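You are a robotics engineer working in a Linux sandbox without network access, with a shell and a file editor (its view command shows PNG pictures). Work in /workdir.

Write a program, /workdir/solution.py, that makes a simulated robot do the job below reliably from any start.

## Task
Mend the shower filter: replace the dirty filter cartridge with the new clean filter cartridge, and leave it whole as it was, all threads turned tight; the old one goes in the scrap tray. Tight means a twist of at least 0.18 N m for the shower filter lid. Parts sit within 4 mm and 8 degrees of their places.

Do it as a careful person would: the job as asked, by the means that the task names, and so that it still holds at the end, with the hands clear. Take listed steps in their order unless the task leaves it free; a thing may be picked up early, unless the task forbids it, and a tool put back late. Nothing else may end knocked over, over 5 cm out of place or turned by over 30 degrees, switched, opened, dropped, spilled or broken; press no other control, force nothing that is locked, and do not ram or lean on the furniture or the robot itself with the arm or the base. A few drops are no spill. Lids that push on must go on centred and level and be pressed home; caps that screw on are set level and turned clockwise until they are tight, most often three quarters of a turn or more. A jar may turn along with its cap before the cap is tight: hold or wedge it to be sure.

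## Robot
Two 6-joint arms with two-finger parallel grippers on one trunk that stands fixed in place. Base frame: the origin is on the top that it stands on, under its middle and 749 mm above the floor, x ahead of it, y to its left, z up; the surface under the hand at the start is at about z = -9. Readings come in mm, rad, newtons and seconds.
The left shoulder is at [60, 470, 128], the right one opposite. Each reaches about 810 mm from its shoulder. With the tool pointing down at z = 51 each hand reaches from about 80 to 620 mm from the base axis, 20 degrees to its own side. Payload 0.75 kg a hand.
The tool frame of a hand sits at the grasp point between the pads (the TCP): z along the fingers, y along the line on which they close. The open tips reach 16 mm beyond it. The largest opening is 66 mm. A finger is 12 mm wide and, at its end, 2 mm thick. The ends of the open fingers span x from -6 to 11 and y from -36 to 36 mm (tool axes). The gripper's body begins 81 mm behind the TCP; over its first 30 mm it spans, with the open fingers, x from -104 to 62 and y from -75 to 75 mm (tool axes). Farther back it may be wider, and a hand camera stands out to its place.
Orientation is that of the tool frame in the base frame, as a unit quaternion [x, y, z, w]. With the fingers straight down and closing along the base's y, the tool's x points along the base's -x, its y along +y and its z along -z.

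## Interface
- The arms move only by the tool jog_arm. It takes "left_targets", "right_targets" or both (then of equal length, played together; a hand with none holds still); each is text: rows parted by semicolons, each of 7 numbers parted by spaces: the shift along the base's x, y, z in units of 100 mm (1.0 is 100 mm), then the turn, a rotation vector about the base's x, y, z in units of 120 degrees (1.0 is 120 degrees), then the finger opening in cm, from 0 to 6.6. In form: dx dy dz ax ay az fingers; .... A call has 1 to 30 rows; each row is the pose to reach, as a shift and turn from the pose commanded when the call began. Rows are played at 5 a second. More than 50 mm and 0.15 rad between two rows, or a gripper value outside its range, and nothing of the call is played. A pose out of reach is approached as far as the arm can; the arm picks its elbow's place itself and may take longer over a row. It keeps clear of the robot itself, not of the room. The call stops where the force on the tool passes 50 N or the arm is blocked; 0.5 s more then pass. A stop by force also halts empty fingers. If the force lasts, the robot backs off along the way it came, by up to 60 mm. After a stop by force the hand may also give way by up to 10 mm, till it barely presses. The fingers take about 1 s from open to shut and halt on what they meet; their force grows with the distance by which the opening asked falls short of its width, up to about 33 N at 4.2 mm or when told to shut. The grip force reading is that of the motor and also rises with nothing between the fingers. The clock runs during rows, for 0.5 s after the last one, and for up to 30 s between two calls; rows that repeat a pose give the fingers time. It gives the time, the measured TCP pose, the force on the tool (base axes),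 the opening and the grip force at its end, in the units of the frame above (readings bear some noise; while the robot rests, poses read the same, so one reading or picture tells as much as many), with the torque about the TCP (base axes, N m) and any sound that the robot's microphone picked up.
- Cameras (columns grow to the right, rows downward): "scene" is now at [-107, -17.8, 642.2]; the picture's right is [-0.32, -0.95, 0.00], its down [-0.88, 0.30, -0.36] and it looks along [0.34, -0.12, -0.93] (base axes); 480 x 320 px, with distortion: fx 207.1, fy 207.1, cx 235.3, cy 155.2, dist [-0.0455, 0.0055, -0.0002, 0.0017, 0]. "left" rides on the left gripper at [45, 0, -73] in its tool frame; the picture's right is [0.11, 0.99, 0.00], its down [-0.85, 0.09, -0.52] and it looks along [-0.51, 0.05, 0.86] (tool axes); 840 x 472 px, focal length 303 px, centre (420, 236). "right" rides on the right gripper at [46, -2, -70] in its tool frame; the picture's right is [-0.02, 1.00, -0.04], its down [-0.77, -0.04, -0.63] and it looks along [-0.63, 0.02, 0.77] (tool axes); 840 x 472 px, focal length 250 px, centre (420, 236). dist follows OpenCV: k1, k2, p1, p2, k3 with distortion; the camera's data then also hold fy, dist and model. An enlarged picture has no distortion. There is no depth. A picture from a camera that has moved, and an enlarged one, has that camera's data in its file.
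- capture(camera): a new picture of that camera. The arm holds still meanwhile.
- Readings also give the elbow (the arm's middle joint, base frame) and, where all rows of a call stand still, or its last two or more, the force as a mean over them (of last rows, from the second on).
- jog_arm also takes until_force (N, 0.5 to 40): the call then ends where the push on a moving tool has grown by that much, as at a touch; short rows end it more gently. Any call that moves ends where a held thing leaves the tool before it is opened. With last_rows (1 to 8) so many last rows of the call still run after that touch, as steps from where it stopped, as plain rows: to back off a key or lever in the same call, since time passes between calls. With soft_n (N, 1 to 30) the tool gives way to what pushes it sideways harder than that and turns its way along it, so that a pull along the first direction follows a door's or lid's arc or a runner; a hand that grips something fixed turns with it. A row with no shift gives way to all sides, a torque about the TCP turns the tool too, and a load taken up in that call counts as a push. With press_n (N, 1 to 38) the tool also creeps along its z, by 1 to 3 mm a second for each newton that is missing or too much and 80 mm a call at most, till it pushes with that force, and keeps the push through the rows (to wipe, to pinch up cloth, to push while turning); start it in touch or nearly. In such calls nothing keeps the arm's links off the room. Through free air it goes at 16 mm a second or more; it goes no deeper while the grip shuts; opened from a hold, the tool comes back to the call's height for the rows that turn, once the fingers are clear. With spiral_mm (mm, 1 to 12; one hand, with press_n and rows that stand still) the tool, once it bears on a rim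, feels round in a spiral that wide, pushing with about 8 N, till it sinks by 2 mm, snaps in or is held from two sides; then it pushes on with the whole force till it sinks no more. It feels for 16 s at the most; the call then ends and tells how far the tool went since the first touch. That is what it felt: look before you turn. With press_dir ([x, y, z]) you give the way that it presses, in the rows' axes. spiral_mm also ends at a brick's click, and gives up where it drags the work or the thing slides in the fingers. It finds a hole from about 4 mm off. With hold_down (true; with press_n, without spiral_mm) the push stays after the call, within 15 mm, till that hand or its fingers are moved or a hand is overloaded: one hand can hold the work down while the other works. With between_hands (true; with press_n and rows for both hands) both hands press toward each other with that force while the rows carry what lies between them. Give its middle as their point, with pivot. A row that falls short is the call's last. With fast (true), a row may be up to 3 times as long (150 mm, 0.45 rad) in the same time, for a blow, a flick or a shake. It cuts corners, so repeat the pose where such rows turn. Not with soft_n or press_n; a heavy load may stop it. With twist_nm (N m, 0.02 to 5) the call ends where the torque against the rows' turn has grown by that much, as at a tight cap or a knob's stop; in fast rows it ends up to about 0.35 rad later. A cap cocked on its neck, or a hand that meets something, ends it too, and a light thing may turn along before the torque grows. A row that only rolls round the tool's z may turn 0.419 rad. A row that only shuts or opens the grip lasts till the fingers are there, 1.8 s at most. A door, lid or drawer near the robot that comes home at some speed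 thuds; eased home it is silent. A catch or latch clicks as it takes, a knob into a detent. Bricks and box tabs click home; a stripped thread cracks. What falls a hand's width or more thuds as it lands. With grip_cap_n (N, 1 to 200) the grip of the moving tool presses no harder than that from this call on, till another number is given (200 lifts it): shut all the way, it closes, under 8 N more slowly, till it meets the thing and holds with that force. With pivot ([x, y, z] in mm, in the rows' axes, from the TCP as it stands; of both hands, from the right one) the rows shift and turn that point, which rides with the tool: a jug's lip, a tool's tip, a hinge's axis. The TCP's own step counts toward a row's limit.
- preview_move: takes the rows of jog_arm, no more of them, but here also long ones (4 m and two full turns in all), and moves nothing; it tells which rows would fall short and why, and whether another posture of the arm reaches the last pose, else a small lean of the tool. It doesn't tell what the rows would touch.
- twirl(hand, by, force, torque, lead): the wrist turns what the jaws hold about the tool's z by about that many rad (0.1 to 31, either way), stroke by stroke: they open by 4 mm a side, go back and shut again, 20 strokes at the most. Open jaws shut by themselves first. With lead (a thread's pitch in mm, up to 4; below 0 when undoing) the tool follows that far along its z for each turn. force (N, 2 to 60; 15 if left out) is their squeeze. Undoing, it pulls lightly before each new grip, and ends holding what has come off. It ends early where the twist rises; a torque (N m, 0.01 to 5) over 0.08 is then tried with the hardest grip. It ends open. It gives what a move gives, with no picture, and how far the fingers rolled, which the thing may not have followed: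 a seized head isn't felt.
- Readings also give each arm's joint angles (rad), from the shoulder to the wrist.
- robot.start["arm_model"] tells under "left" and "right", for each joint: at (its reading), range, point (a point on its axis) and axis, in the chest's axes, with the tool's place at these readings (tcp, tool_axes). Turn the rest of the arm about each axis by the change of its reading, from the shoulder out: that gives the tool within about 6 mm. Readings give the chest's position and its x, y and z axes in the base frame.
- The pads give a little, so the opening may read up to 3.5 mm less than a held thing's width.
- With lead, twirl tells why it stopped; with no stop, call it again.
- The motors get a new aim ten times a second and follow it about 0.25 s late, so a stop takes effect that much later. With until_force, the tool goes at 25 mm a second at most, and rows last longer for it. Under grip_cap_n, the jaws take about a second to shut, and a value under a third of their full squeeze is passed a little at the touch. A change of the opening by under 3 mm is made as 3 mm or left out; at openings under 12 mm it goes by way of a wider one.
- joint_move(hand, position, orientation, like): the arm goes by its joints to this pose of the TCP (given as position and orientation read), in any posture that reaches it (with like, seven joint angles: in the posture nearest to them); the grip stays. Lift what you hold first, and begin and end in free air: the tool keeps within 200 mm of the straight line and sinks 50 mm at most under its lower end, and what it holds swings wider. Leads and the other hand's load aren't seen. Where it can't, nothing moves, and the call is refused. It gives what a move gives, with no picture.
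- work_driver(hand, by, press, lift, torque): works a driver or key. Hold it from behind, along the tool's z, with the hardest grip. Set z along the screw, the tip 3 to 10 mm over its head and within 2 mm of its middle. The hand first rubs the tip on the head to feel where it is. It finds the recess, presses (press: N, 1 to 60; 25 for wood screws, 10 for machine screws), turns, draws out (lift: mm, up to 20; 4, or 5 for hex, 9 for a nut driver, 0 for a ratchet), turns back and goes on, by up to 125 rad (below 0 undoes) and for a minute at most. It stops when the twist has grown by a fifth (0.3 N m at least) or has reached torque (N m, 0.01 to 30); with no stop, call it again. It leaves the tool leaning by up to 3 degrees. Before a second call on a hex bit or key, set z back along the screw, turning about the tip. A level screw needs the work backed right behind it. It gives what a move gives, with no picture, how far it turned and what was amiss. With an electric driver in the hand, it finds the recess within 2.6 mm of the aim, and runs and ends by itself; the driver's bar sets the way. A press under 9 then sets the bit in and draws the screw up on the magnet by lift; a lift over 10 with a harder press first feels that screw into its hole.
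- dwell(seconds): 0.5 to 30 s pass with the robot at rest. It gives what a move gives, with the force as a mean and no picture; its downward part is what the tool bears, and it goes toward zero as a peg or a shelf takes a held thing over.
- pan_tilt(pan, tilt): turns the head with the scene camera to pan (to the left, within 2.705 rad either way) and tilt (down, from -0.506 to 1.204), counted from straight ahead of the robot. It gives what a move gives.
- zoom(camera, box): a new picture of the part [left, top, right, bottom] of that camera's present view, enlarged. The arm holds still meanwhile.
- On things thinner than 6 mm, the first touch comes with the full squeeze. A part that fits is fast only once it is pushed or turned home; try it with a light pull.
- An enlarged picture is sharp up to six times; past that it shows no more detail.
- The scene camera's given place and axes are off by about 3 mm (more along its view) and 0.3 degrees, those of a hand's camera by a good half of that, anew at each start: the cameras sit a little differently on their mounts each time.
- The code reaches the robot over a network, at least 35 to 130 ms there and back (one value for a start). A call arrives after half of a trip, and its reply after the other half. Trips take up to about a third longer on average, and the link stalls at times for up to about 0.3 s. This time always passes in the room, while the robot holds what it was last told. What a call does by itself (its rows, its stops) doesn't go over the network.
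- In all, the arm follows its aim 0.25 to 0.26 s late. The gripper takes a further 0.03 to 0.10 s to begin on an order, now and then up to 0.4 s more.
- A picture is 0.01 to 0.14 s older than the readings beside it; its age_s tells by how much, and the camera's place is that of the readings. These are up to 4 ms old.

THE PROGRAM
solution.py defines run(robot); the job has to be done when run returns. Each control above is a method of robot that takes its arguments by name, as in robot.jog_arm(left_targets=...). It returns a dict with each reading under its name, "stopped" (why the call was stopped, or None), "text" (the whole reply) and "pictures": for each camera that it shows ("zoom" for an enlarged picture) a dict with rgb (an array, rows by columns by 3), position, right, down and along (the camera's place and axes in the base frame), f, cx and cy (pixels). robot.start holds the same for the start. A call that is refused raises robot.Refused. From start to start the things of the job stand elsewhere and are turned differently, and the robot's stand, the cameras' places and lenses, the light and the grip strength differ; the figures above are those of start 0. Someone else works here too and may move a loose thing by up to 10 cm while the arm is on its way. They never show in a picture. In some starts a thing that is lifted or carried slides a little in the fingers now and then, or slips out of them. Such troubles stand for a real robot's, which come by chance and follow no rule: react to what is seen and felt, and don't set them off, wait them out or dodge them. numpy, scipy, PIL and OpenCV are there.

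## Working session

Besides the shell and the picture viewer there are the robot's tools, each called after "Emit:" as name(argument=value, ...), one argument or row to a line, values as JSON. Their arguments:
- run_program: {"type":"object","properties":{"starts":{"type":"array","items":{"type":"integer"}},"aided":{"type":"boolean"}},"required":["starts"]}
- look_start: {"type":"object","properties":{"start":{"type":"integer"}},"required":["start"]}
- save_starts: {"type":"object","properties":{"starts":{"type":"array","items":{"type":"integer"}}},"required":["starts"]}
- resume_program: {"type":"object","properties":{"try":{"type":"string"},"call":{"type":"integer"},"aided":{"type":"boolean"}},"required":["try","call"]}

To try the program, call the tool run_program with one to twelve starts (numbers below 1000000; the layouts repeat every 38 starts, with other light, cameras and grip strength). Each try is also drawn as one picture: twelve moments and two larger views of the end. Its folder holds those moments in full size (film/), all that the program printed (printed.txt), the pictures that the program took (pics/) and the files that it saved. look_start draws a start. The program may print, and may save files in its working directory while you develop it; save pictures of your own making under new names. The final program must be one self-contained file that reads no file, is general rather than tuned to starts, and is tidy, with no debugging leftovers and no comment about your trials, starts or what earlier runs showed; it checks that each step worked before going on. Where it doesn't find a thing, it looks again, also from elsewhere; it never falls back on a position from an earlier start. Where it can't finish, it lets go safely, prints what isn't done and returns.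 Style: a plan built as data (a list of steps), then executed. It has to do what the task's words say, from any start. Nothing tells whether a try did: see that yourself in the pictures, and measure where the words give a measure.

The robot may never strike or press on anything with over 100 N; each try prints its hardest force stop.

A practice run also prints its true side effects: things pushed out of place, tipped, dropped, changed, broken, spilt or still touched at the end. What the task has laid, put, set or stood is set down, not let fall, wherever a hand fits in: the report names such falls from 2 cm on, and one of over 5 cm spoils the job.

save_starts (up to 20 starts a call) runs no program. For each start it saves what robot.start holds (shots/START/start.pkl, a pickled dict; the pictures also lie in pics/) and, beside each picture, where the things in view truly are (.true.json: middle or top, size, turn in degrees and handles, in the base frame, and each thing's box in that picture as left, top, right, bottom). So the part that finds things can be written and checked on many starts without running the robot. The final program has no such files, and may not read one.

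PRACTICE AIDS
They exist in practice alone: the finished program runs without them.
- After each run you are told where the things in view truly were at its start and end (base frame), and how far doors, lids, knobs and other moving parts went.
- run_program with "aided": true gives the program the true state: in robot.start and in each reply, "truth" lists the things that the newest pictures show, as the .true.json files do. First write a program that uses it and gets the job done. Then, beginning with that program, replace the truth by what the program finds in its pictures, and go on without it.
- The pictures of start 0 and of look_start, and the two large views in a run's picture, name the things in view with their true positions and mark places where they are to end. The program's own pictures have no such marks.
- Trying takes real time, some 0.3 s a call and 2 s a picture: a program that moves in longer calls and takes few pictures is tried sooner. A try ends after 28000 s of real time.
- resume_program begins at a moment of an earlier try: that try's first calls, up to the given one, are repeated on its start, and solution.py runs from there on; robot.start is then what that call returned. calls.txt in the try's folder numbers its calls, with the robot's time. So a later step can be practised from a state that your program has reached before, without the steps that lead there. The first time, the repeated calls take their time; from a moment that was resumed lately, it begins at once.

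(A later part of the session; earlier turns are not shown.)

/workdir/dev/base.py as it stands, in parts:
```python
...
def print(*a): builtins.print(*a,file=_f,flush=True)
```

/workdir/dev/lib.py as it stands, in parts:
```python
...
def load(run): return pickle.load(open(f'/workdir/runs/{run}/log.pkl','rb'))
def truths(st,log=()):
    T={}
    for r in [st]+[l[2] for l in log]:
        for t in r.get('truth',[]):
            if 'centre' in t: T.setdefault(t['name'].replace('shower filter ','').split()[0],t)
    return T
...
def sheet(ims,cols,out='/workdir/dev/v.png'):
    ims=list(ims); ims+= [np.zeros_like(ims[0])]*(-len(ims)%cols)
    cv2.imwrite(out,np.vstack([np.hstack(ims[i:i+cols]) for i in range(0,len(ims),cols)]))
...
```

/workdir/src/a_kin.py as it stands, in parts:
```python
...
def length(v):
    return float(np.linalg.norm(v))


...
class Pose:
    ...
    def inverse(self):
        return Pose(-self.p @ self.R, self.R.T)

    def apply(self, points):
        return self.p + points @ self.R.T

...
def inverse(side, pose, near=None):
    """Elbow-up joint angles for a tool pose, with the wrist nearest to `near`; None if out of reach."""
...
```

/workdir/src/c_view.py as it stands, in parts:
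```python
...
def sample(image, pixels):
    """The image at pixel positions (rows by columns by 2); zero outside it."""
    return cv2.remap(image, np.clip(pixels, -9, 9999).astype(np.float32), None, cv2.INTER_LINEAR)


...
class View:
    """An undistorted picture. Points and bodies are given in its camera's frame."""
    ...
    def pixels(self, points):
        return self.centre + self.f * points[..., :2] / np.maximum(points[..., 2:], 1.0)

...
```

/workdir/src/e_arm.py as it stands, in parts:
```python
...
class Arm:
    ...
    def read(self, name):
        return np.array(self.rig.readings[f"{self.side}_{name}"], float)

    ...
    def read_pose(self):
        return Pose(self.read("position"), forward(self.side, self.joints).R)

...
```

```bash
cd /workdir && cat dev/exp3.py dev/exp4.py dev/exp6.py dev/mont.py dev/leaf.py; ls runs | tail -50; ls runs/021_start0 runs/021_start0/pics
```

```text
def sight(rig,cam,shape,site):
    cal=rig.calibration; w=cal.standing(shape,site); reach=4+2.5*cal.doubt(rig.lens(cam),w)
    reach=min(reach,60)
    v=rig.picture(cam,[w.foot,w.top],w.radius+reach)
    f=v.fit(v.search(w.moved(cal.camera_pose(v).inverse()),reach))
    if f is None: dprint('  none'); return
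    sg=Sighting(cam,v.joints,v.read_pose,f,site,0); su=cal.surprise(sg); dprint('  q %.2f su %.1f'%(f.quality,su))
    if su<6 and f.quality>.45: cal.add(sg)
def run(robot):
    robot=Spy(robot)
    try: main(robot)
    finally: robot.save()
def main(robot):
    rig=Rig(robot); cal=rig.calibration; T=robot.T; L,R=rig.arms['left'],rig.arms['right']
    cal.x[1]=T['clean']['size'][2]/95
    sf=cal.new_site(np.array(T['housing']['centre'])); sc=cal.new_site(np.array(T['clean']['centre']))
    sight(rig,'scene',FILTER,sf); sight(rig,'scene',CARTRIDGE,sc)
    F=lambda:cal.standing(FILTER,sf)
    az=bearing('left',F().foot)
    L.line(Pose(L.pose.p,tool_axes(az,90)))
    for a,pi,d in ((0,60,80),(0,80,60),(1.2,90,40),(-1.2,90,40)):
        L.line(Pose(F().top,tool_axes(az+a,pi)).backed(d)); sight(rig,'left',FILTER,sf)
    L.line(Pose(F().top+[0,200,100],tool_axes(az,90)))
    ha=math.radians(100); R.line(Pose(R.pose.p,tool_axes(bearing('right',R.pose.p),90)))
    for a,pi,d in ((80,65,90),(100,55,60)):
        R.line(Pose(F().top,tool_axes(math.radians(a),pi)).backed(d)); sight(rig,'right',FILTER,sf)
    Rh=tool_axes(ha,16); G=lambda:Pose(F().at(50)-Rh@PAD,Rh)
    R.line(Pose(G().backed(80).p+[0,0,40],tool_axes(ha,35))); sight(rig,'right',FILTER,sf)
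    R.line(G().backed(55)); R.settle(G().backed(50)); sight(rig,'right',FILTER,sf)
    dprint(cal.x[:2],cal.x[38:],np.degrees(cal.x[20:26]),cal.x[26:29],np.degrees(cal.x[29:35]),cal.x[35:38])
    R.settle(G().backed(30)); R.line(G(),step=5); R.settle(G()); rig.picture('right')
    R.fingers(0); rig.picture('right'); rig.picture('scene',F().middle,90)
    Rt=tool_axes(az,90); N=Pose(F().top+UP*5,Rt)
    L.line(N.backed(40)); L.fingers(36); L.settle(N.backed(25)); sight(rig,'left',FILTER,sf)
    N=Pose(F().top+UP*5,Rt); L.settle(N.backed(15)); L.line(N,step=5); L.settle(N); rig.picture('left')
    L.fingers(0); rig.picture('left'); rig.picture('right'); rig.picture('scene',F().top,140)
    L.fingers(40)
    for k in range(3):
        L.fingers(40); L.push(0*UP,2.7-L.joints[5]); L.fingers(0)
        for i in range(3): L.push(UP*1.8/6.283*2,-1.8)
        rig.picture('right')
    keep((rig,sf,sc),rig)
def run(robot):
    robot=Spy(robot)
    try: main(robot)
    finally: robot.save()
def nudge(A,dq,n=2):
    return A.play([A.led(A.aim,A.joints,np.radians(dq)*(i+1)/n) for i in range(n)])
def main(robot):
    rig,sf,sc=restore('/workdir/runs/015_start1/state.pkl'); rig.robot=robot; L,R=rig.arms['left'],rig.arms['right']; cal=rig.calibration
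    F=lambda:cal.standing(FILTER,sf); s=cal.scale
    off=F().foot-[200,39,-1]
    R.push(-UP*15); 
    az=bearing('left',F().foot); Rt=tool_axes(az,90); G=Pose(np.array([129,126,-1+70*s+5])+off,Rt)
    L.line(G.backed(90)); L.line(G.backed(20)); L.settle(G.backed(20),2); L.line(G,step=5); L.settle(G); L.fingers(0)
    L.line(G.backed(135)); N=Pose(F().top+UP*5,Rt); L.line(N.backed(62))
    for i in range(10): L.play([L.aim]*2)
    for i in range(4): r=rig.call('dwell',seconds=1); dprint(r['left_position'],r['left_mean force'],r['left_wrist_torque'])
    L.settle(N.backed(17).shifted([2,2,0]),.7)
    for i in range(4): L.push(-UP*5)
    R.push(-UP*0)
    rig.picture('right')
    if robot.T['lid']['centre'][2]>117: return
    for k in range(5):
        L.push(0*UP,2.7-L.joints[5]-0*5.4) if k==0 else [L.push(-UP*.9/6.283*2,.9) for i in range(6)]
        rig.picture('right'); R.push(-UP*0)
        L.fingers(66); L.push(0*UP,-5.4); L.fingers(0)
        if L.width<10: break
    keep((rig,sf,sc),rig)
def run(robot):
    robot=Spy(robot)
    try: main(robot)
    finally: robot.save()
def main(robot):
    rig=Rig(robot)
    for h in SIDES:
        A=rig.arms[h]; A.line(Pose(SHOULDER[h]+[210,0,150],tool_axes(0,90)),step=30)
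    rig.call('pan_tilt',pan=0,tilt=1.2)
    rig.lenses['scene']=View(rig.call('capture',camera='scene')['pictures']['scene'],'scene')
    rig.picture('scene',np.array([[x,y,0] for x in (-80,480) for y in (-400,400)],float))
    for x in (40,230):
        for y in (-230,0,230):
            rig.picture('scene',np.array([[x,y,0],[x,y,130.]]),135)
    rig.call('pan_tilt',pan=2.7,tilt=1.2); rig.call('capture',camera='scene')
import sys
from PIL import Image, ImageDraw
# usage: mont.py out cols width files...
out,cols,w=sys.argv[1],int(sys.argv[2]),int(sys.argv[3]); fs=sys.argv[4:]
ims=[Image.open(f).convert('RGB') for f in fs]
ims=[i.resize((w,int(i.height*w/i.width)),Image.LANCZOS) for i in ims]
h=max(i.height for i in ims); rows=(len(ims)+cols-1)//cols
M=Image.new('RGB',(cols*w,rows*h))
for k,i in enumerate(ims):
    ImageDraw.Draw(i).text((2,2),'/'.join(fs[k].split('/')[-3::2]),fill=(255,255,0))
    M.paste(i,(w*(k%cols),h*(k//cols)))
M.save(out)
import pickle,cv2,numpy as np,sys
from scipy.spatial.transform import Rotation as Rot
from scipy.optimize import least_squares
np.set_printoptions(precision=2,suppress=True,linewidth=200)
run=sys.argv[1]
st,log=pickle.load(open(f'runs/{run}/log.pkl','rb'))
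T={t['name']:t for r in [st]+[l[2] for l in log] for t in r.get('truth',[]) if 'centre' in t}
L=T['leaflet']; yaw=np.radians(L['yaw']); ex=np.array([np.cos(yaw),np.sin(yaw),0]); ey=np.array([-ex[1],ex[0],0])
if ey@np.array(L['centre'])<0: ey=-ey
z0=L['foot_top_z'][0]
O=np.array(L['centre'])-ey*L['size'][1]/2; O[2]=z0
up=ey*L['size'][1]+np.array([0,0,L['size'][2]]); Hh=np.linalg.norm(up); up/=Hh
nrm=np.cross(ex,up)
def cam(p): return p['position'],np.stack([p['right'],p['down'],p['along']],1)
def proj(p,X,c=None,R=None):
    if c is None: c,R=cam(p)
    d=(X-c)@R; z=np.where(d[...,2]>1,d[...,2],np.nan)
    return np.stack([p['cx']+p['f']*d[...,0]/z, p['cy']+p['f']*d[...,1]/z],-1)
k=0.6
us=np.arange(-L['size'][0]/2-20,L['size'][0]/2+20,k); vs=np.arange(-20,Hh+20,k)
U,V=np.meshgrid(us,vs); G=O+U[...,None]*ex+V[...,None]*up
sift=cv2.SIFT_create(contrastThreshold=0.02)
pics=[]
for i,(n,kw,r,l) in enumerate(log):
    for c,p in r['pictures'].items():
        cname=kw.get('camera')
        if c=='scene' or (cname=='scene' and any(x[0]=='jog_arm' for x in log[:i]) and i>60): continue
        uv=np.nan_to_num(proj(p,G),nan=-9).astype(np.float32)
        g=cv2.remap(cv2.cvtColor(p['rgb'],cv2.COLOR_RGB2GRAY),uv,None,cv2.INTER_CUBIC)
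        m=cv2.erode(cv2.morphologyEx((g>50).astype(np.uint8),cv2.MORPH_CLOSE,np.ones((25,25))),np.ones((25,25)))
        m[(abs(U)>L['size'][0]/2-12)|(V<12)|(V>Hh-12)]=0
        kp,de=sift.detectAndCompute(g,m)
        if len(kp)<15: continue
        q=np.array([a.pt for a in kp]); X=O+(us[0]+k*q[:,:1])*ex+(vs[0]+k*q[:,1:])*up
        pics.append(dict(i=i,cam=cname,p=p,q=q,de=de,uv=proj(p,X),l=l))
M=[]
bf=cv2.BFMatcher()
for a,A in enumerate(pics):
    for b,B in enumerate(pics[:a]):
        if A['cam']=='scene' and B['cam']=='scene': continue
        mask=(np.linalg.norm(A['q'][:,None]-B['q'][None],axis=2)<90).astype(np.uint8)
        m=[x[0] for x in bf.knnMatch(A['de'],B['de'],2,mask=mask) if len(x)==2 and x[0].distance<.7*x[1].distance]
        if len(m)<12: continue
        ia=[x.queryIdx for x in m]; ib=[x.trainIdx for x in m]
        H,ok=cv2.findHomography(A['q'][ia],B['q'][ib],cv2.RANSAC,1.2); ok=ok.ravel()>0
        if ok.sum()>=12: M.append((a,b,A['uv'][ia][ok][::max(1,ok.sum()//40)],B['uv'][ib][ok][::max(1,ok.sum()//40)]))
hs=[a for a,A in enumerate(pics) if A['cam']!='scene']
print(len(pics),len(hs),len(M))
def poses(x):
    P=[cam(A['p']) for A in pics]
    for j,a in enumerate(hs):
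        c,R=P[a]; t=np.array(pics[a]['l'][pics[a]['cam']+'_position']); D=Rot.from_rotvec(x[3+6*j+3:9+6*j],degrees=True).as_matrix()
        P[a]=(t+x[3+6*j:6+6*j]+D@(c-t),D@R)
    return P
def res(x):
    P=poses(x); n=nrm+ex*x[1]/57.3+up*x[2]/57.3; o=O+nrm*x[0]; out=[x[:1]*20,x[3:]*.02]
    for a,b,ua,ub in M:
        XX=[]
        for j,u in((a,ua),(b,ub)):
            p=pics[j]['p']; c,R=P[j]; d=np.c_[(u-[p['cx'],p['cy']])/p['f'],np.ones(len(u))]@R.T
            XX.append(c+d*((o-c)@n/(d@n))[:,None])
        d=XX[0]-XX[1]; out+= [d@ex,d@up]
    return np.concatenate(out)
s=least_squares(res,np.zeros(3+6*len(hs)),max_nfev=8); s=least_squares(res,s.x,loss='soft_l1',f_scale=.3,max_nfev=30)
x=s.x; print('plane',x[:3],np.median(abs(s.fun)))
sd=np.sqrt(np.diag(np.linalg.inv(s.jac.T@s.jac)))*.6
out=[]
for j,a in enumerate(hs):
    A=pics[a]; h=A['cam']; R=Rot.from_quat(A['l'][h+'_orientation']).as_matrix(); e=x[3+6*j:9+6*j]
    print(A['i'],h,np.round(A['l'][h+'_position']),np.round(np.degrees(A['l'][h+'_joint angles']))[[0,1,3,4,5,6]],'dp',e[:3],'dr',e[3:],'tool',e[:3]@R,e[3:]@R,'sd',sd[3+6*j:6+6*j].max().round(1),sd[6+6*j:9+6*j].max().round(2))
    out.append((h,A['l'],e,sd[3+6*j:9+6*j]))
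pickle.dump(out,open(f'runs/{run}/err.pkl','wb'))
006_start1
006_start12
006_start39
006_start9
007_start1
008_start1
008_start2
009_start1
010_start1
011_start1
012_start1
013_start1
014_start1
015_start1
016_start1
017_start1
018_start1
019_start1
020_start12
020_start2
021_start0
021_start1
021_start10
021_start11
021_start2
021_start3
021_start4
021_start5
021_start6
021_start7
021_start8
021_start9
022_start12
022_start13
022_start14
022_start15
022_start16
022_start17
022_start18
022_start19
022_start20
022_start21
022_start22
022_start25
023_start27
023_start28
023_start29
023_start31
023_start34
023_start36
runs/021_start0:
calls.txt
film
film.png
log.pkl
out.txt
pics
printed.txt
solution.py

runs/021_start0/pics:
000_left.json
000_left.png
000_right.json
000_right.png
000_scene.json
000_scene.png
004_scene.json
004_scene.png
005_zoom.json
005_zoom.png
006_zoom.json
006_zoom.png
007_zoom.json
007_zoom.png
008_zoom.json
008_zoom.png
009_zoom.json
009_zoom.png
010_zoom.json
010_zoom.png
011_zoom.json
011_zoom.png
013_scene.json
013_scene.png
```

```bash
cd /workdir && python3 -c "
import json,glob
print(open(glob.glob('shots/0/pics/*scene*.true.json')[0]).read()[:3000])
"; cat dev/ctl4.py; cat dev/ctl3.py
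```

```text
{"time_s": 0.0, "things": [{"name": "shower filter housing", "centre": [200.0, -145.0, 27.0], "size": [52.0, 52.0, 73.0], "yaw": -102.0, "tilt": 0, "foot_top_z": [-9.0, 64.0], "box": [234, 129, 249, 141]}, {"name": "clean filter cartridge", "centre": [92.0, -26.0, 35.0], "size": [35.0, 35.0, 89.0], "yaw": -13.0, "tilt": 0, "foot_top_z": [-9.0, 80.0], "box": [209, 158, 223, 178]}, {"name": "shower filter lid", "centre": [200.0, -145.0, 87.0], "size": [53.0, 53.0, 65.0], "yaw": -151.0, "tilt": 0, "foot_top_z": [54.0, 120.0], "box": [233, 110, 252, 133]}, {"name": "scrap tray", "top": [68.0, -215.0, -5.0], "size": [139.0, 113.0], "yaw": 13.0}, {"name": "leaflet", "centre": [427.0, -119.0, 133.0], "size": [451.0, 207.0, 285.0], "yaw": -60.0, "tilt": 0, "foot_top_z": [-9.0, 276.0], "box": [123, -20, 273, 141]}, {"name": "scrap tray", "centre": [68.0, -215.0, 6.0], "size": [151.0, 125.0, 30.0], "yaw": 13.0, "tilt": 0, "foot_top_z": [-9.0, 20.0], "box": [247, 134, 305, 189]}]}
exec(open('/workdir/dev/lib.py').read())
for f in sorted(glob.glob('/workdir/runs/*/D.pkl')):
  D=pickle.load(open(f,'rb'))
  for h in SIDES:
    d=[x for x in D if x[0]==h]
    qa=np.array([x[1] for x in d]); qm=np.array([x[2] for x in d])
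    tau=[]
    for x in d:
        F=link_frames(h,x[2]); tau.append([(np.cross(F[4].p-f_.p,x[3])/1000+x[4])@f_.R[:,a] for f_,a in zip(F,JOINT_AXES)])
    tau=np.array(tau); lead=np.degrees(qa-qm+np.array([sag(q) for q in qm])); mv=np.degrees(np.diff(qm,axis=0,prepend=qm[:1])); da=np.degrees(np.diff(qa,axis=0,prepend=qa[:1]))
    amp=np.array([x[6] for x in d]); n=np.array([x[5] for x in d])
    print(f,h)
    for j in range(6):
        p,m=da[:,j]>1,da[:,j]<-1
        c=np.polyfit(tau[:,j],lead[:,j],1); r=lead[:,j]-np.polyval(c,tau[:,j])
        print(j,'+ %.2f~%.2f - %.2f~%.2f tau+ %.2f tau- %.2f fit'%(lead[p,j].mean(),lead[p,j].std(),lead[m,j].mean(),lead[m,j].std(),tau[p,j].mean(),tau[m,j].mean()),c,'res %.2f'%r.std(),'dres by amp',np.array([np.diff(r)[amp[1:]==a].std() for a in (.1,.3,1,3)]),'by n',np.array([np.diff(r)[n[1:]==a].std() for a in (1,2,6)]))
exec(open('/workdir/dev/lib.py').read())
segs=[]
def rd(l,h): return Pose(np.array(l[h+'_position']),Rotation.from_quat(l[h+'_orientation']).as_matrix())
for run in ('006_start1','006_start9','006_start12','005_start0','007_start1','009_start1','011_start1'):
    st,log=load(run)
    if run=='009_start1': log=log[:49]+load('010_start1')[1][2:3]
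    for h in SIDES:
        seg=[]; dp=np.zeros(3); dR=np.eye(3); first=True
        seg.append((dp,dR,st))
        for n,k,r,l in log:
            if n in('joint_move','twirl') and k['hand']==h or (h+'_targets' in k and (any('reach' in a for a in r) or r['stopped'])):
                if len(seg)>6: segs.append((run,h,first,seg))
                seg=[]; dp=np.zeros(3); dR=np.eye(3); first=False; continue
            if h+'_targets' not in k: continue
            row=np.array(k[h+'_targets'].split(';')[-1].split(),float)
            dp=dp+100*row[:3]; dR=turn(np.radians(120*row[3:6]))@dR
            if abs(getq(l,h)[4])>.3 and l[h+'_grip_force']<5: seg.append((dp,dR,l))
        if len(seg)>6: segs.append((run,h,first,seg))
def feats(q):
    F=link_frames('right',np.r_[0,q[1:]]); 
    return F[2].p[0]-60, F[4].p[0]-F[2].p[0], F[6].R[0,2], np.cross(F[6].R[:,2],-UP)@F[3].R[:,0], np.cross(F[6].R[:,2],-UP)@F[4].R[:,1]
def sag(q,c):
    a,b,d,e,f=feats(q)
    return np.radians([0,c[0]*a/300+c[1]*b/300+c[2]*d,c[3]*b/300+c[4]*d,c[5]*e,c[6]*f,0])
def tau(l,h):
    F=link_frames(h,getq(l,h)); W=np.array(l[h+'_ft_force']+l[h+'_wrist_torque'])
    return np.array([(np.cross(F[4].p-f.p,W[:3])/1000+W[3:])@f.R[:,a] for f,a in zip(F,JOINT_AXES)])
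for run,h,first,seg in segs:
    for dp,dR,l in seg: l[h+'tau']=tau(l,h)
def res(x):
    out=[]
    for i,(run,h,first,seg) in enumerate(segs):
        o=x[7+6*i:13+6*i]; dp0,dR0,l0=seg[0]; P=rd(l0,h); P=Pose(P.p-dp0+o[:3],dR0.T@turn(o[3:])@P.R)
        for dp,dR,l in seg:
            q=getq(l,h); qm=inverse(h,rd(l,h),q); qc=inverse(h,Pose(P.p+dp,dR@P.R),q)
            out.append(np.zeros(6) if qm is None or qc is None else np.degrees(qc-qm+sag(q,x))+x[-6:]*l[h+'tau'])
    return np.array(out).ravel()
r=least_squares(res,np.zeros(13+6*len(segs)),loss='soft_l1',f_scale=.3,max_nfev=15,x_scale=np.r_[np.ones(7),[1,1,1,.003,.003,.003]*len(segs),np.ones(6)])
print(r.x[:7],r.x[-6:]); e=r.fun.reshape(-1,6); print(e.std(0))
k=0
for i,(run,h,first,seg) in enumerate(segs):
    o=r.x[7+6*i:13+6*i]; P=rd(seg[0][2],h)
    print(run,h,first,len(seg),o[:3],np.degrees(o[3:]),'cmd0',P.p+o[:3],np.degrees(turn_vector(turn(o[3:])@P.R@tool_axes(0,90).T)),e[k:k+len(seg)].std(0)); k+=len(seg)

k=0
for i,(run,h,first,seg) in enumerate(segs):
    if run in('011_start1',) and h=='left':
        qp=None
        for j,(dp,dR,l) in enumerate(seg):
            q=getq(l,h)
            print(np.degrees(q-(q if qp is None else qp)).round(1),e[k+j]-r.x[-6:]*l[h+'tau'],l[h+'tau']); qp=q
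    k+=len(seg)
```

```bash
cd /workdir && python3 dev/mont.py dev/v.png 3 620 runs/021_start0/pics/005_zoom.png runs/021_start5/pics/005_zoom.png runs/022_start18/pics/005_zoom.png runs/022_start19/pics/005_zoom.png runs/023_start28/pics/005_zoom.png runs/023_start36/pics/005_zoom.png runs/021_start2/pics/005_zoom.png runs/021_start9/pics/005_zoom.png runs/023_start27/pics/005_zoom.png; python3 -c "
from PIL import Image
for f in ('004_scene','005_zoom','006_zoom','000_left'): print(Image.open('/workdir/runs/021_start0/pics/%s.png'%f).size)"; cat runs/021_start0/pics/005_zoom.json runs/021_start0/pics/006_zoom.json
```

```text
(480, 320)
(480, 320)
(480, 320)
(840, 472)
{"position": [-104.1, -0.0, 642.2], "right": [-0.0005, -1.0, 0.0], "down": [-0.932, 0.0004, -0.3624], "along": [0.3624, -0.0002, -0.932], "f": 353.1, "cx": 242.4, "cy": 167.3, "age_s": 0.11}{"position": [-104.1, -0.0, 642.2], "right": [-0.0005, -1.0, 0.0], "down": [-0.932, 0.0004, -0.3624], "along": [0.3624, -0.0002, -0.932], "f": 598.8, "cx": -16.6, "cy": 98.9, "age_s": 0.114}Traceback (most recent call last):
  File "/workdir/dev/mont.py", line 5, in <module>
    ims=[Image.open(f).convert('RGB') for f in fs]
         ~~~~~~~~~~^^^
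    fp = builtins.open(filename, "rb")
FileNotFoundError: [Errno 2] No such file or directory: 'runs/023_start36/pics/005_zoom.png'
```

View /workdir/dev/v.png

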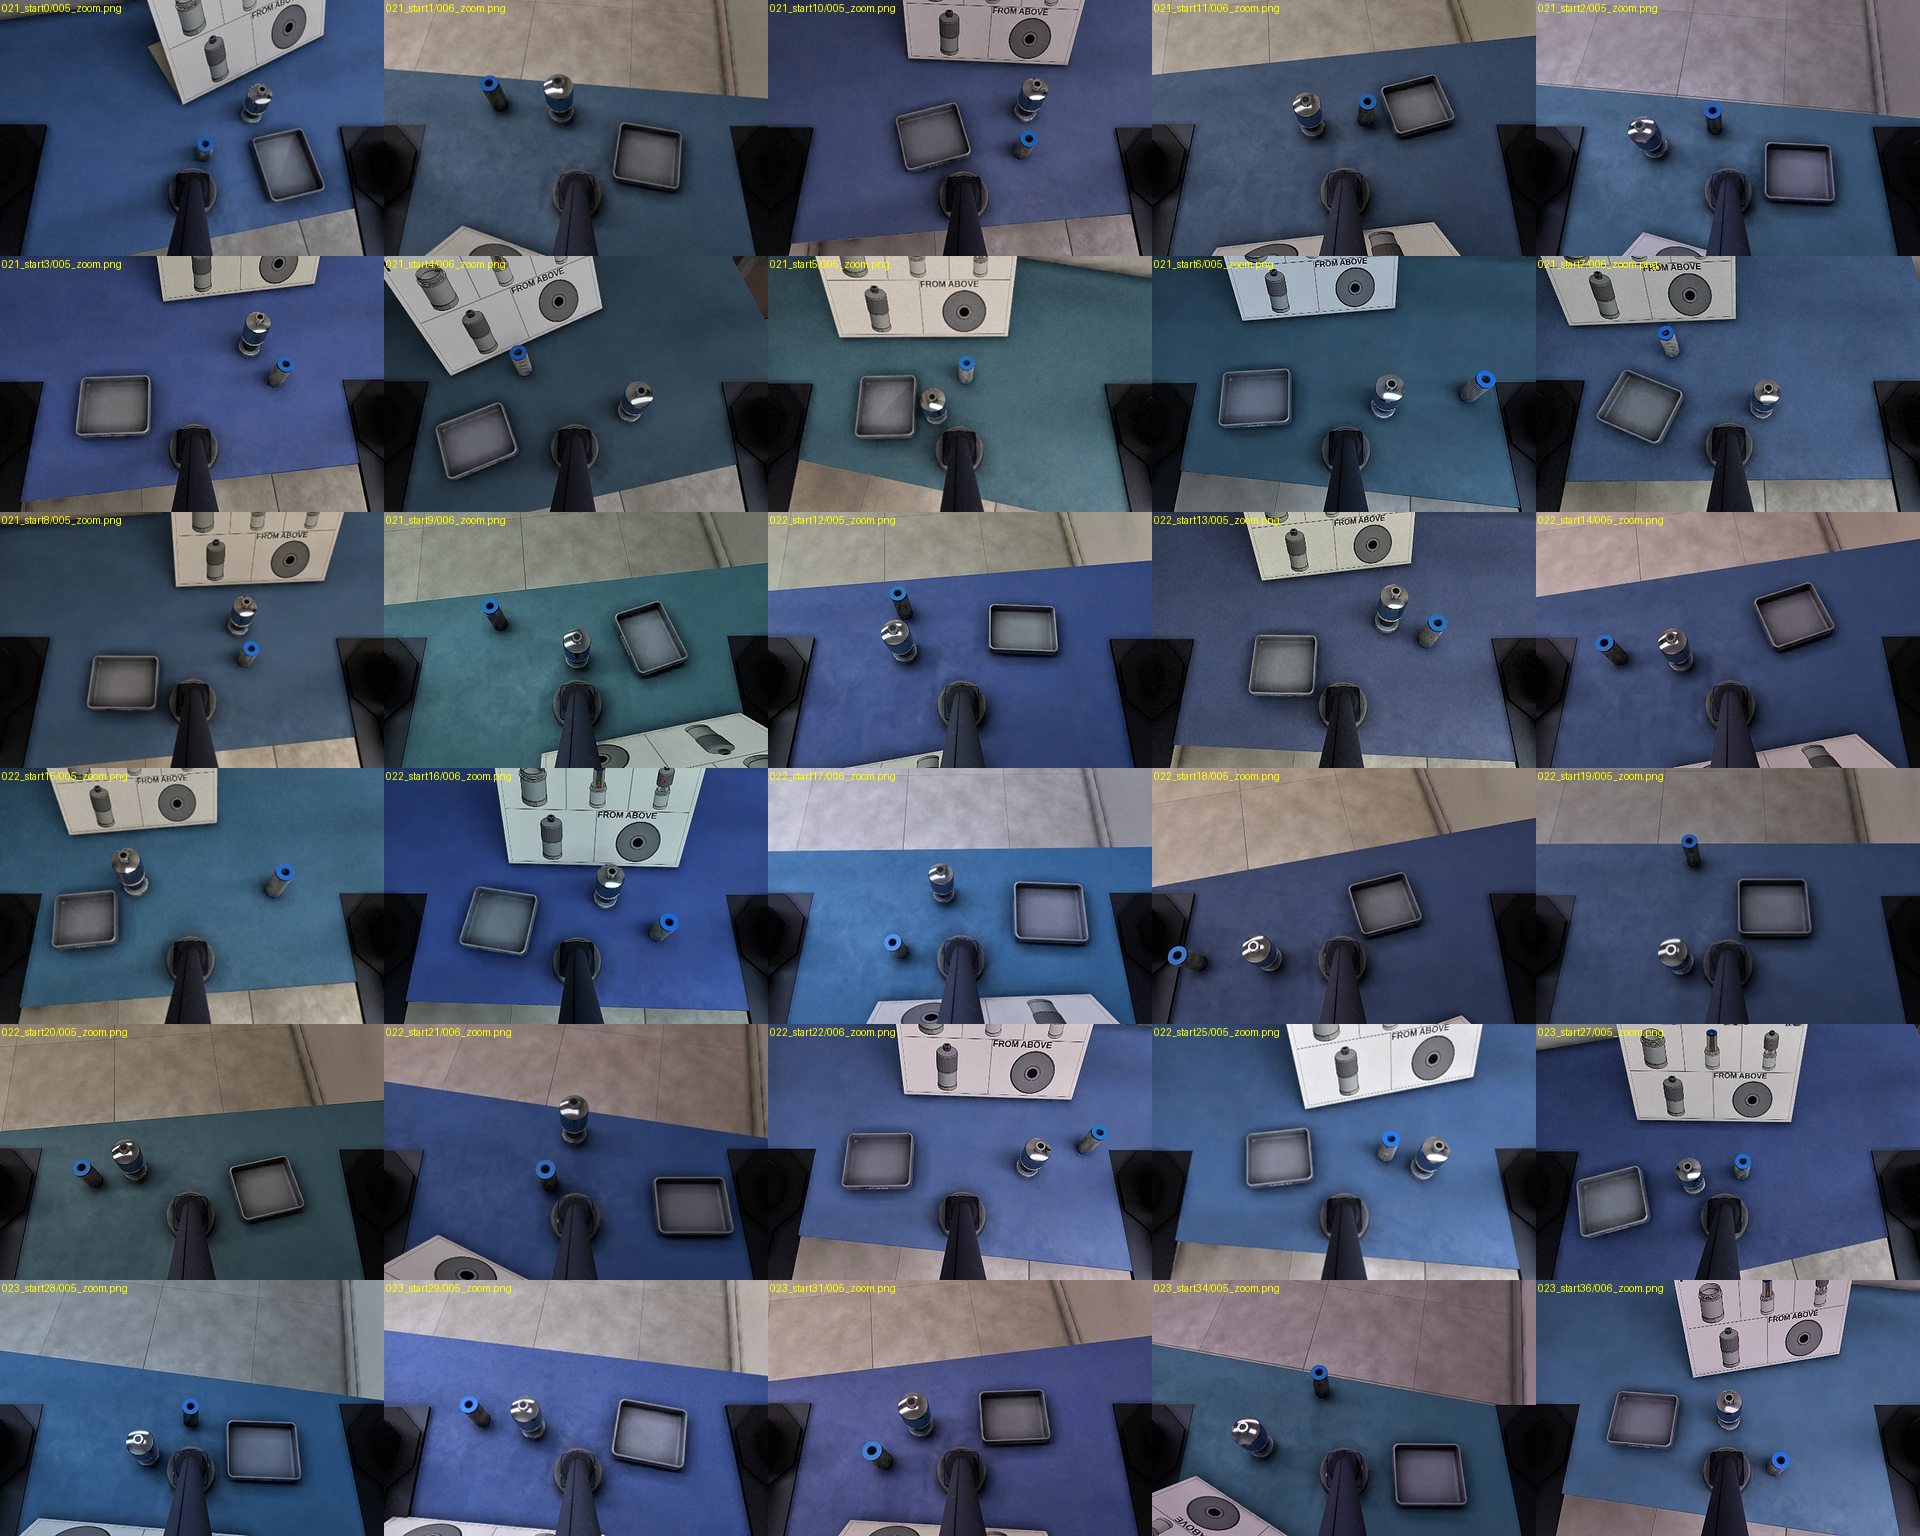

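```bash
cd /workdir && cat > dev/sv0.py <<'E'
exec(open('/workdir/dev/lib.py').read())
import os
D={}
for d in sorted(glob.glob('/workdir/runs/02[123]_start*')):
    st,log=load(os.path.basename(d)); n=int(d.split('start')[1])
    pics=[p for l in log for p in l[2]['pictures'].values()]
    D[n]=dict(pics=pics,T=truths(st,log),start=st,last=log[-1][3])
pickle.dump(D,open('/workdir/dev/survey.pkl','wb'))
def mask(v):
    pass
ims=[]
for n in sorted(D):
    d=D[n]; v=View(d['pics'][1],'scene'); T=d['T']; z0=T['housing']['foot_top_z'][0]
    g=np.stack(np.meshgrid(np.arange(480,-120,-3.),np.arange(450,-450,-3.),[z0],indexing='ij'),-1)[:,:,0]
    im=sample(cv2.GaussianBlur(v.rgb,(0,0),1),v.pixels(v.read_pose.inverse().apply(g)))
    ch=(im+4)/(im+4).sum(2,keepdims=True)
    near=(np.hypot(g[...,0],g[...,1])<300)&(g[...,0]>0)&(g[...,0]<180)
    t=np.median(ch[near],0); dist=np.linalg.norm(ch-t,axis=2)
    tr=np.linalg.norm(g[...,:2]-T['scrap']['centre'][:2],axis=2)<50
    fr=near&(np.linalg.norm(g[...,:2]-T['scrap']['centre'][:2],axis=2)>120)
    print(n,np.median(im[near],0).round(),np.median(im[tr],0).round(),'table d',np.percentile(dist[fr],[50,75]).round(3),'tray d',np.percentile(dist[tr],[5,50]).round(3),'grey',round(length(t-1/3),3))
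    ims.append(np.clip(dist/length(t-1/3)*200,0,255).astype(np.uint8))
sheet(ims,6)
E
python3 dev/sv0.py
```

```text
0 [ 53.  77. 119.] [ 98. 103. 118.] table d [0.01 0.01] tray d [0.13 0.14] grey 0.178
1 [62. 77. 93.] [89. 89. 93.] table d [0.01 0.01] tray d [0.09 0.09] grey 0.099Traceback (most recent call last):
  File "/workdir/dev/sv0.py", line 19, in <module>
    tr=np.linalg.norm(g[...,:2]-T['scrap']['centre'][:2],axis=2)<50
                                ~^^^^^^^^^
KeyError: 'scrap'
```

View /workdir/dev/v.png

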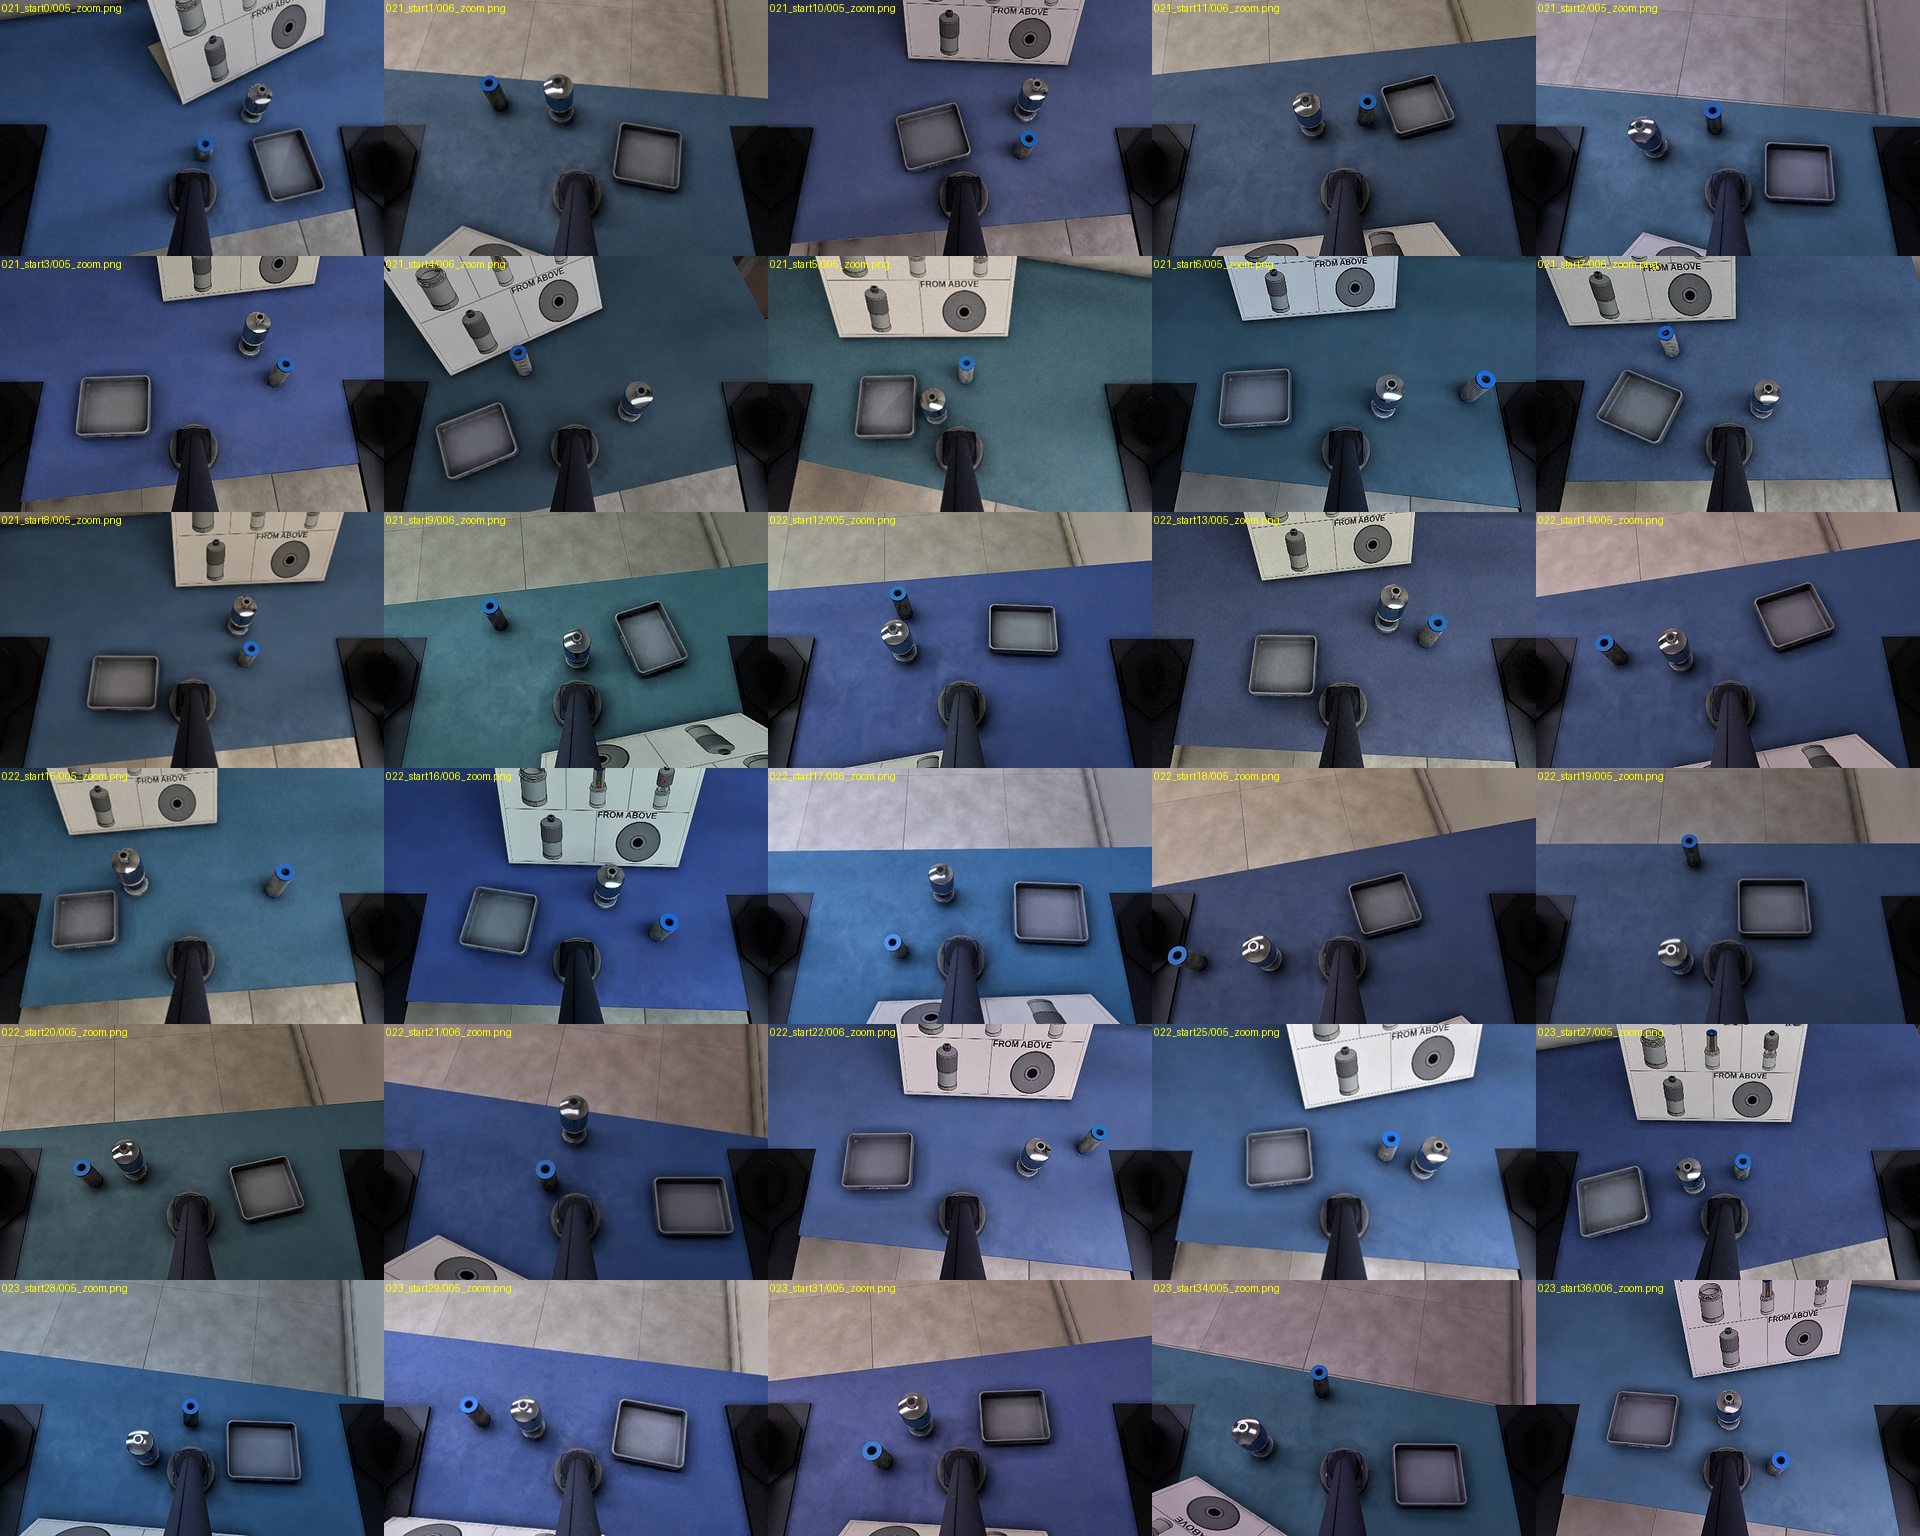

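```bash
cd /workdir && rm dev/v.png; python3 - <<'E'
import pickle
D=pickle.load(open('dev/survey.pkl','rb'))
for n in sorted(D):
    if set(D[n]['T'])!={'housing','clean','lid','scrap','leaflet'}: print(n,list(D[n]['T']))
E
```

```text
0 ['housing', 'clean', 'lid', 'leaflet', 'scrap', 'dirty']
1 ['housing', 'clean', 'lid', 'dirty', 'scrap']
2 ['housing', 'clean', 'lid', 'dirty']
3 ['housing', 'clean', 'lid', 'dirty', 'leaflet', 'scrap']
4 ['housing', 'clean', 'lid', 'leaflet', 'scrap', 'dirty']
5 ['housing', 'clean', 'lid', 'leaflet', 'scrap', 'dirty']
6 ['housing', 'clean', 'lid', 'scrap', 'dirty']
7 ['housing', 'clean', 'lid', 'leaflet', 'scrap', 'dirty']
8 ['housing', 'clean', 'lid', 'dirty', 'leaflet']
9 ['housing', 'clean', 'lid', 'scrap', 'dirty']
10 ['housing', 'clean', 'lid', 'dirty', 'leaflet']
11 ['housing', 'clean', 'lid', 'dirty', 'scrap']
12 ['housing', 'clean', 'lid', 'dirty', 'scrap']
13 ['housing', 'clean', 'lid', 'dirty']
14 ['housing', 'clean', 'lid', 'scrap', 'dirty']
15 ['housing', 'clean', 'lid', 'dirty', 'scrap', 'leaflet']
16 ['housing', 'clean', 'lid', 'dirty', 'leaflet', 'scrap']
17 ['housing', 'clean', 'lid', 'scrap', 'dirty']
18 ['housing', 'clean', 'lid', 'dirty']
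19 ['housing', 'clean', 'lid']
20 ['housing', 'clean', 'lid', 'dirty']
21 ['housing', 'clean', 'lid', 'dirty', 'scrap']
22 ['housing', 'clean', 'lid', 'leaflet', 'scrap', 'dirty']
25 ['housing', 'clean', 'lid', 'leaflet', 'scrap', 'dirty']
27 ['housing', 'clean', 'lid', 'scrap', 'leaflet', 'dirty']
28 ['housing', 'clean', 'lid', 'dirty']
29 ['housing', 'clean', 'lid', 'scrap', 'dirty']
31 ['housing', 'clean', 'lid', 'dirty']
34 ['housing', 'clean', 'lid', 'dirty']
36 ['housing', 'clean', 'lid', 'leaflet', 'scrap', 'dirty']
```

```bash
cd /workdir && python3 - <<'E'
import re
s=open('dev/sv0.py').read()
a=s.index("    tr=np"); b=s.index("    ims.append")
s=s[:a]+"    print(n,np.percentile(dist[near],[50]).round(3),round(length(t-1/3),3),end='; ')\n"+s[b:]
open('dev/sv0.py','w').write(s)
E
python3 dev/sv0.py
```

```text
0 [0.01] 0.178; 1 [0.01] 0.099; 2 [0.01] 0.133; 3 [0.01] 0.16; 4 [0.01] 0.107; 5 [0.01] 0.096; 6 [0.01] 0.149; 7 [0.01] 0.137; 8 [0.01] 0.104; 9 [0.01] 0.126; 10 [0.01] 0.121; 11 [0.01] 0.109; 12 [0.01] 0.172; 13 [0.01] 0.105; 14 [0.01] 0.143; 15 [0.01] 0.142; 16 [0.01] 0.232; 17 [0.01] 0.19; 18 [0.01] 0.124; 19 [0.01] 0.132; 20 [0.01] 0.08; 21 [0.01] 0.188; 22 [0.01] 0.146; 25 [0.01] 0.155; 27 [0.01] 0.171; 28 [0.01] 0.201; 29 [0.02] 0.174; 31 [0.02] 0.142; 34 [0.01] 0.135; 36 [0.01] 0.14; 
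```

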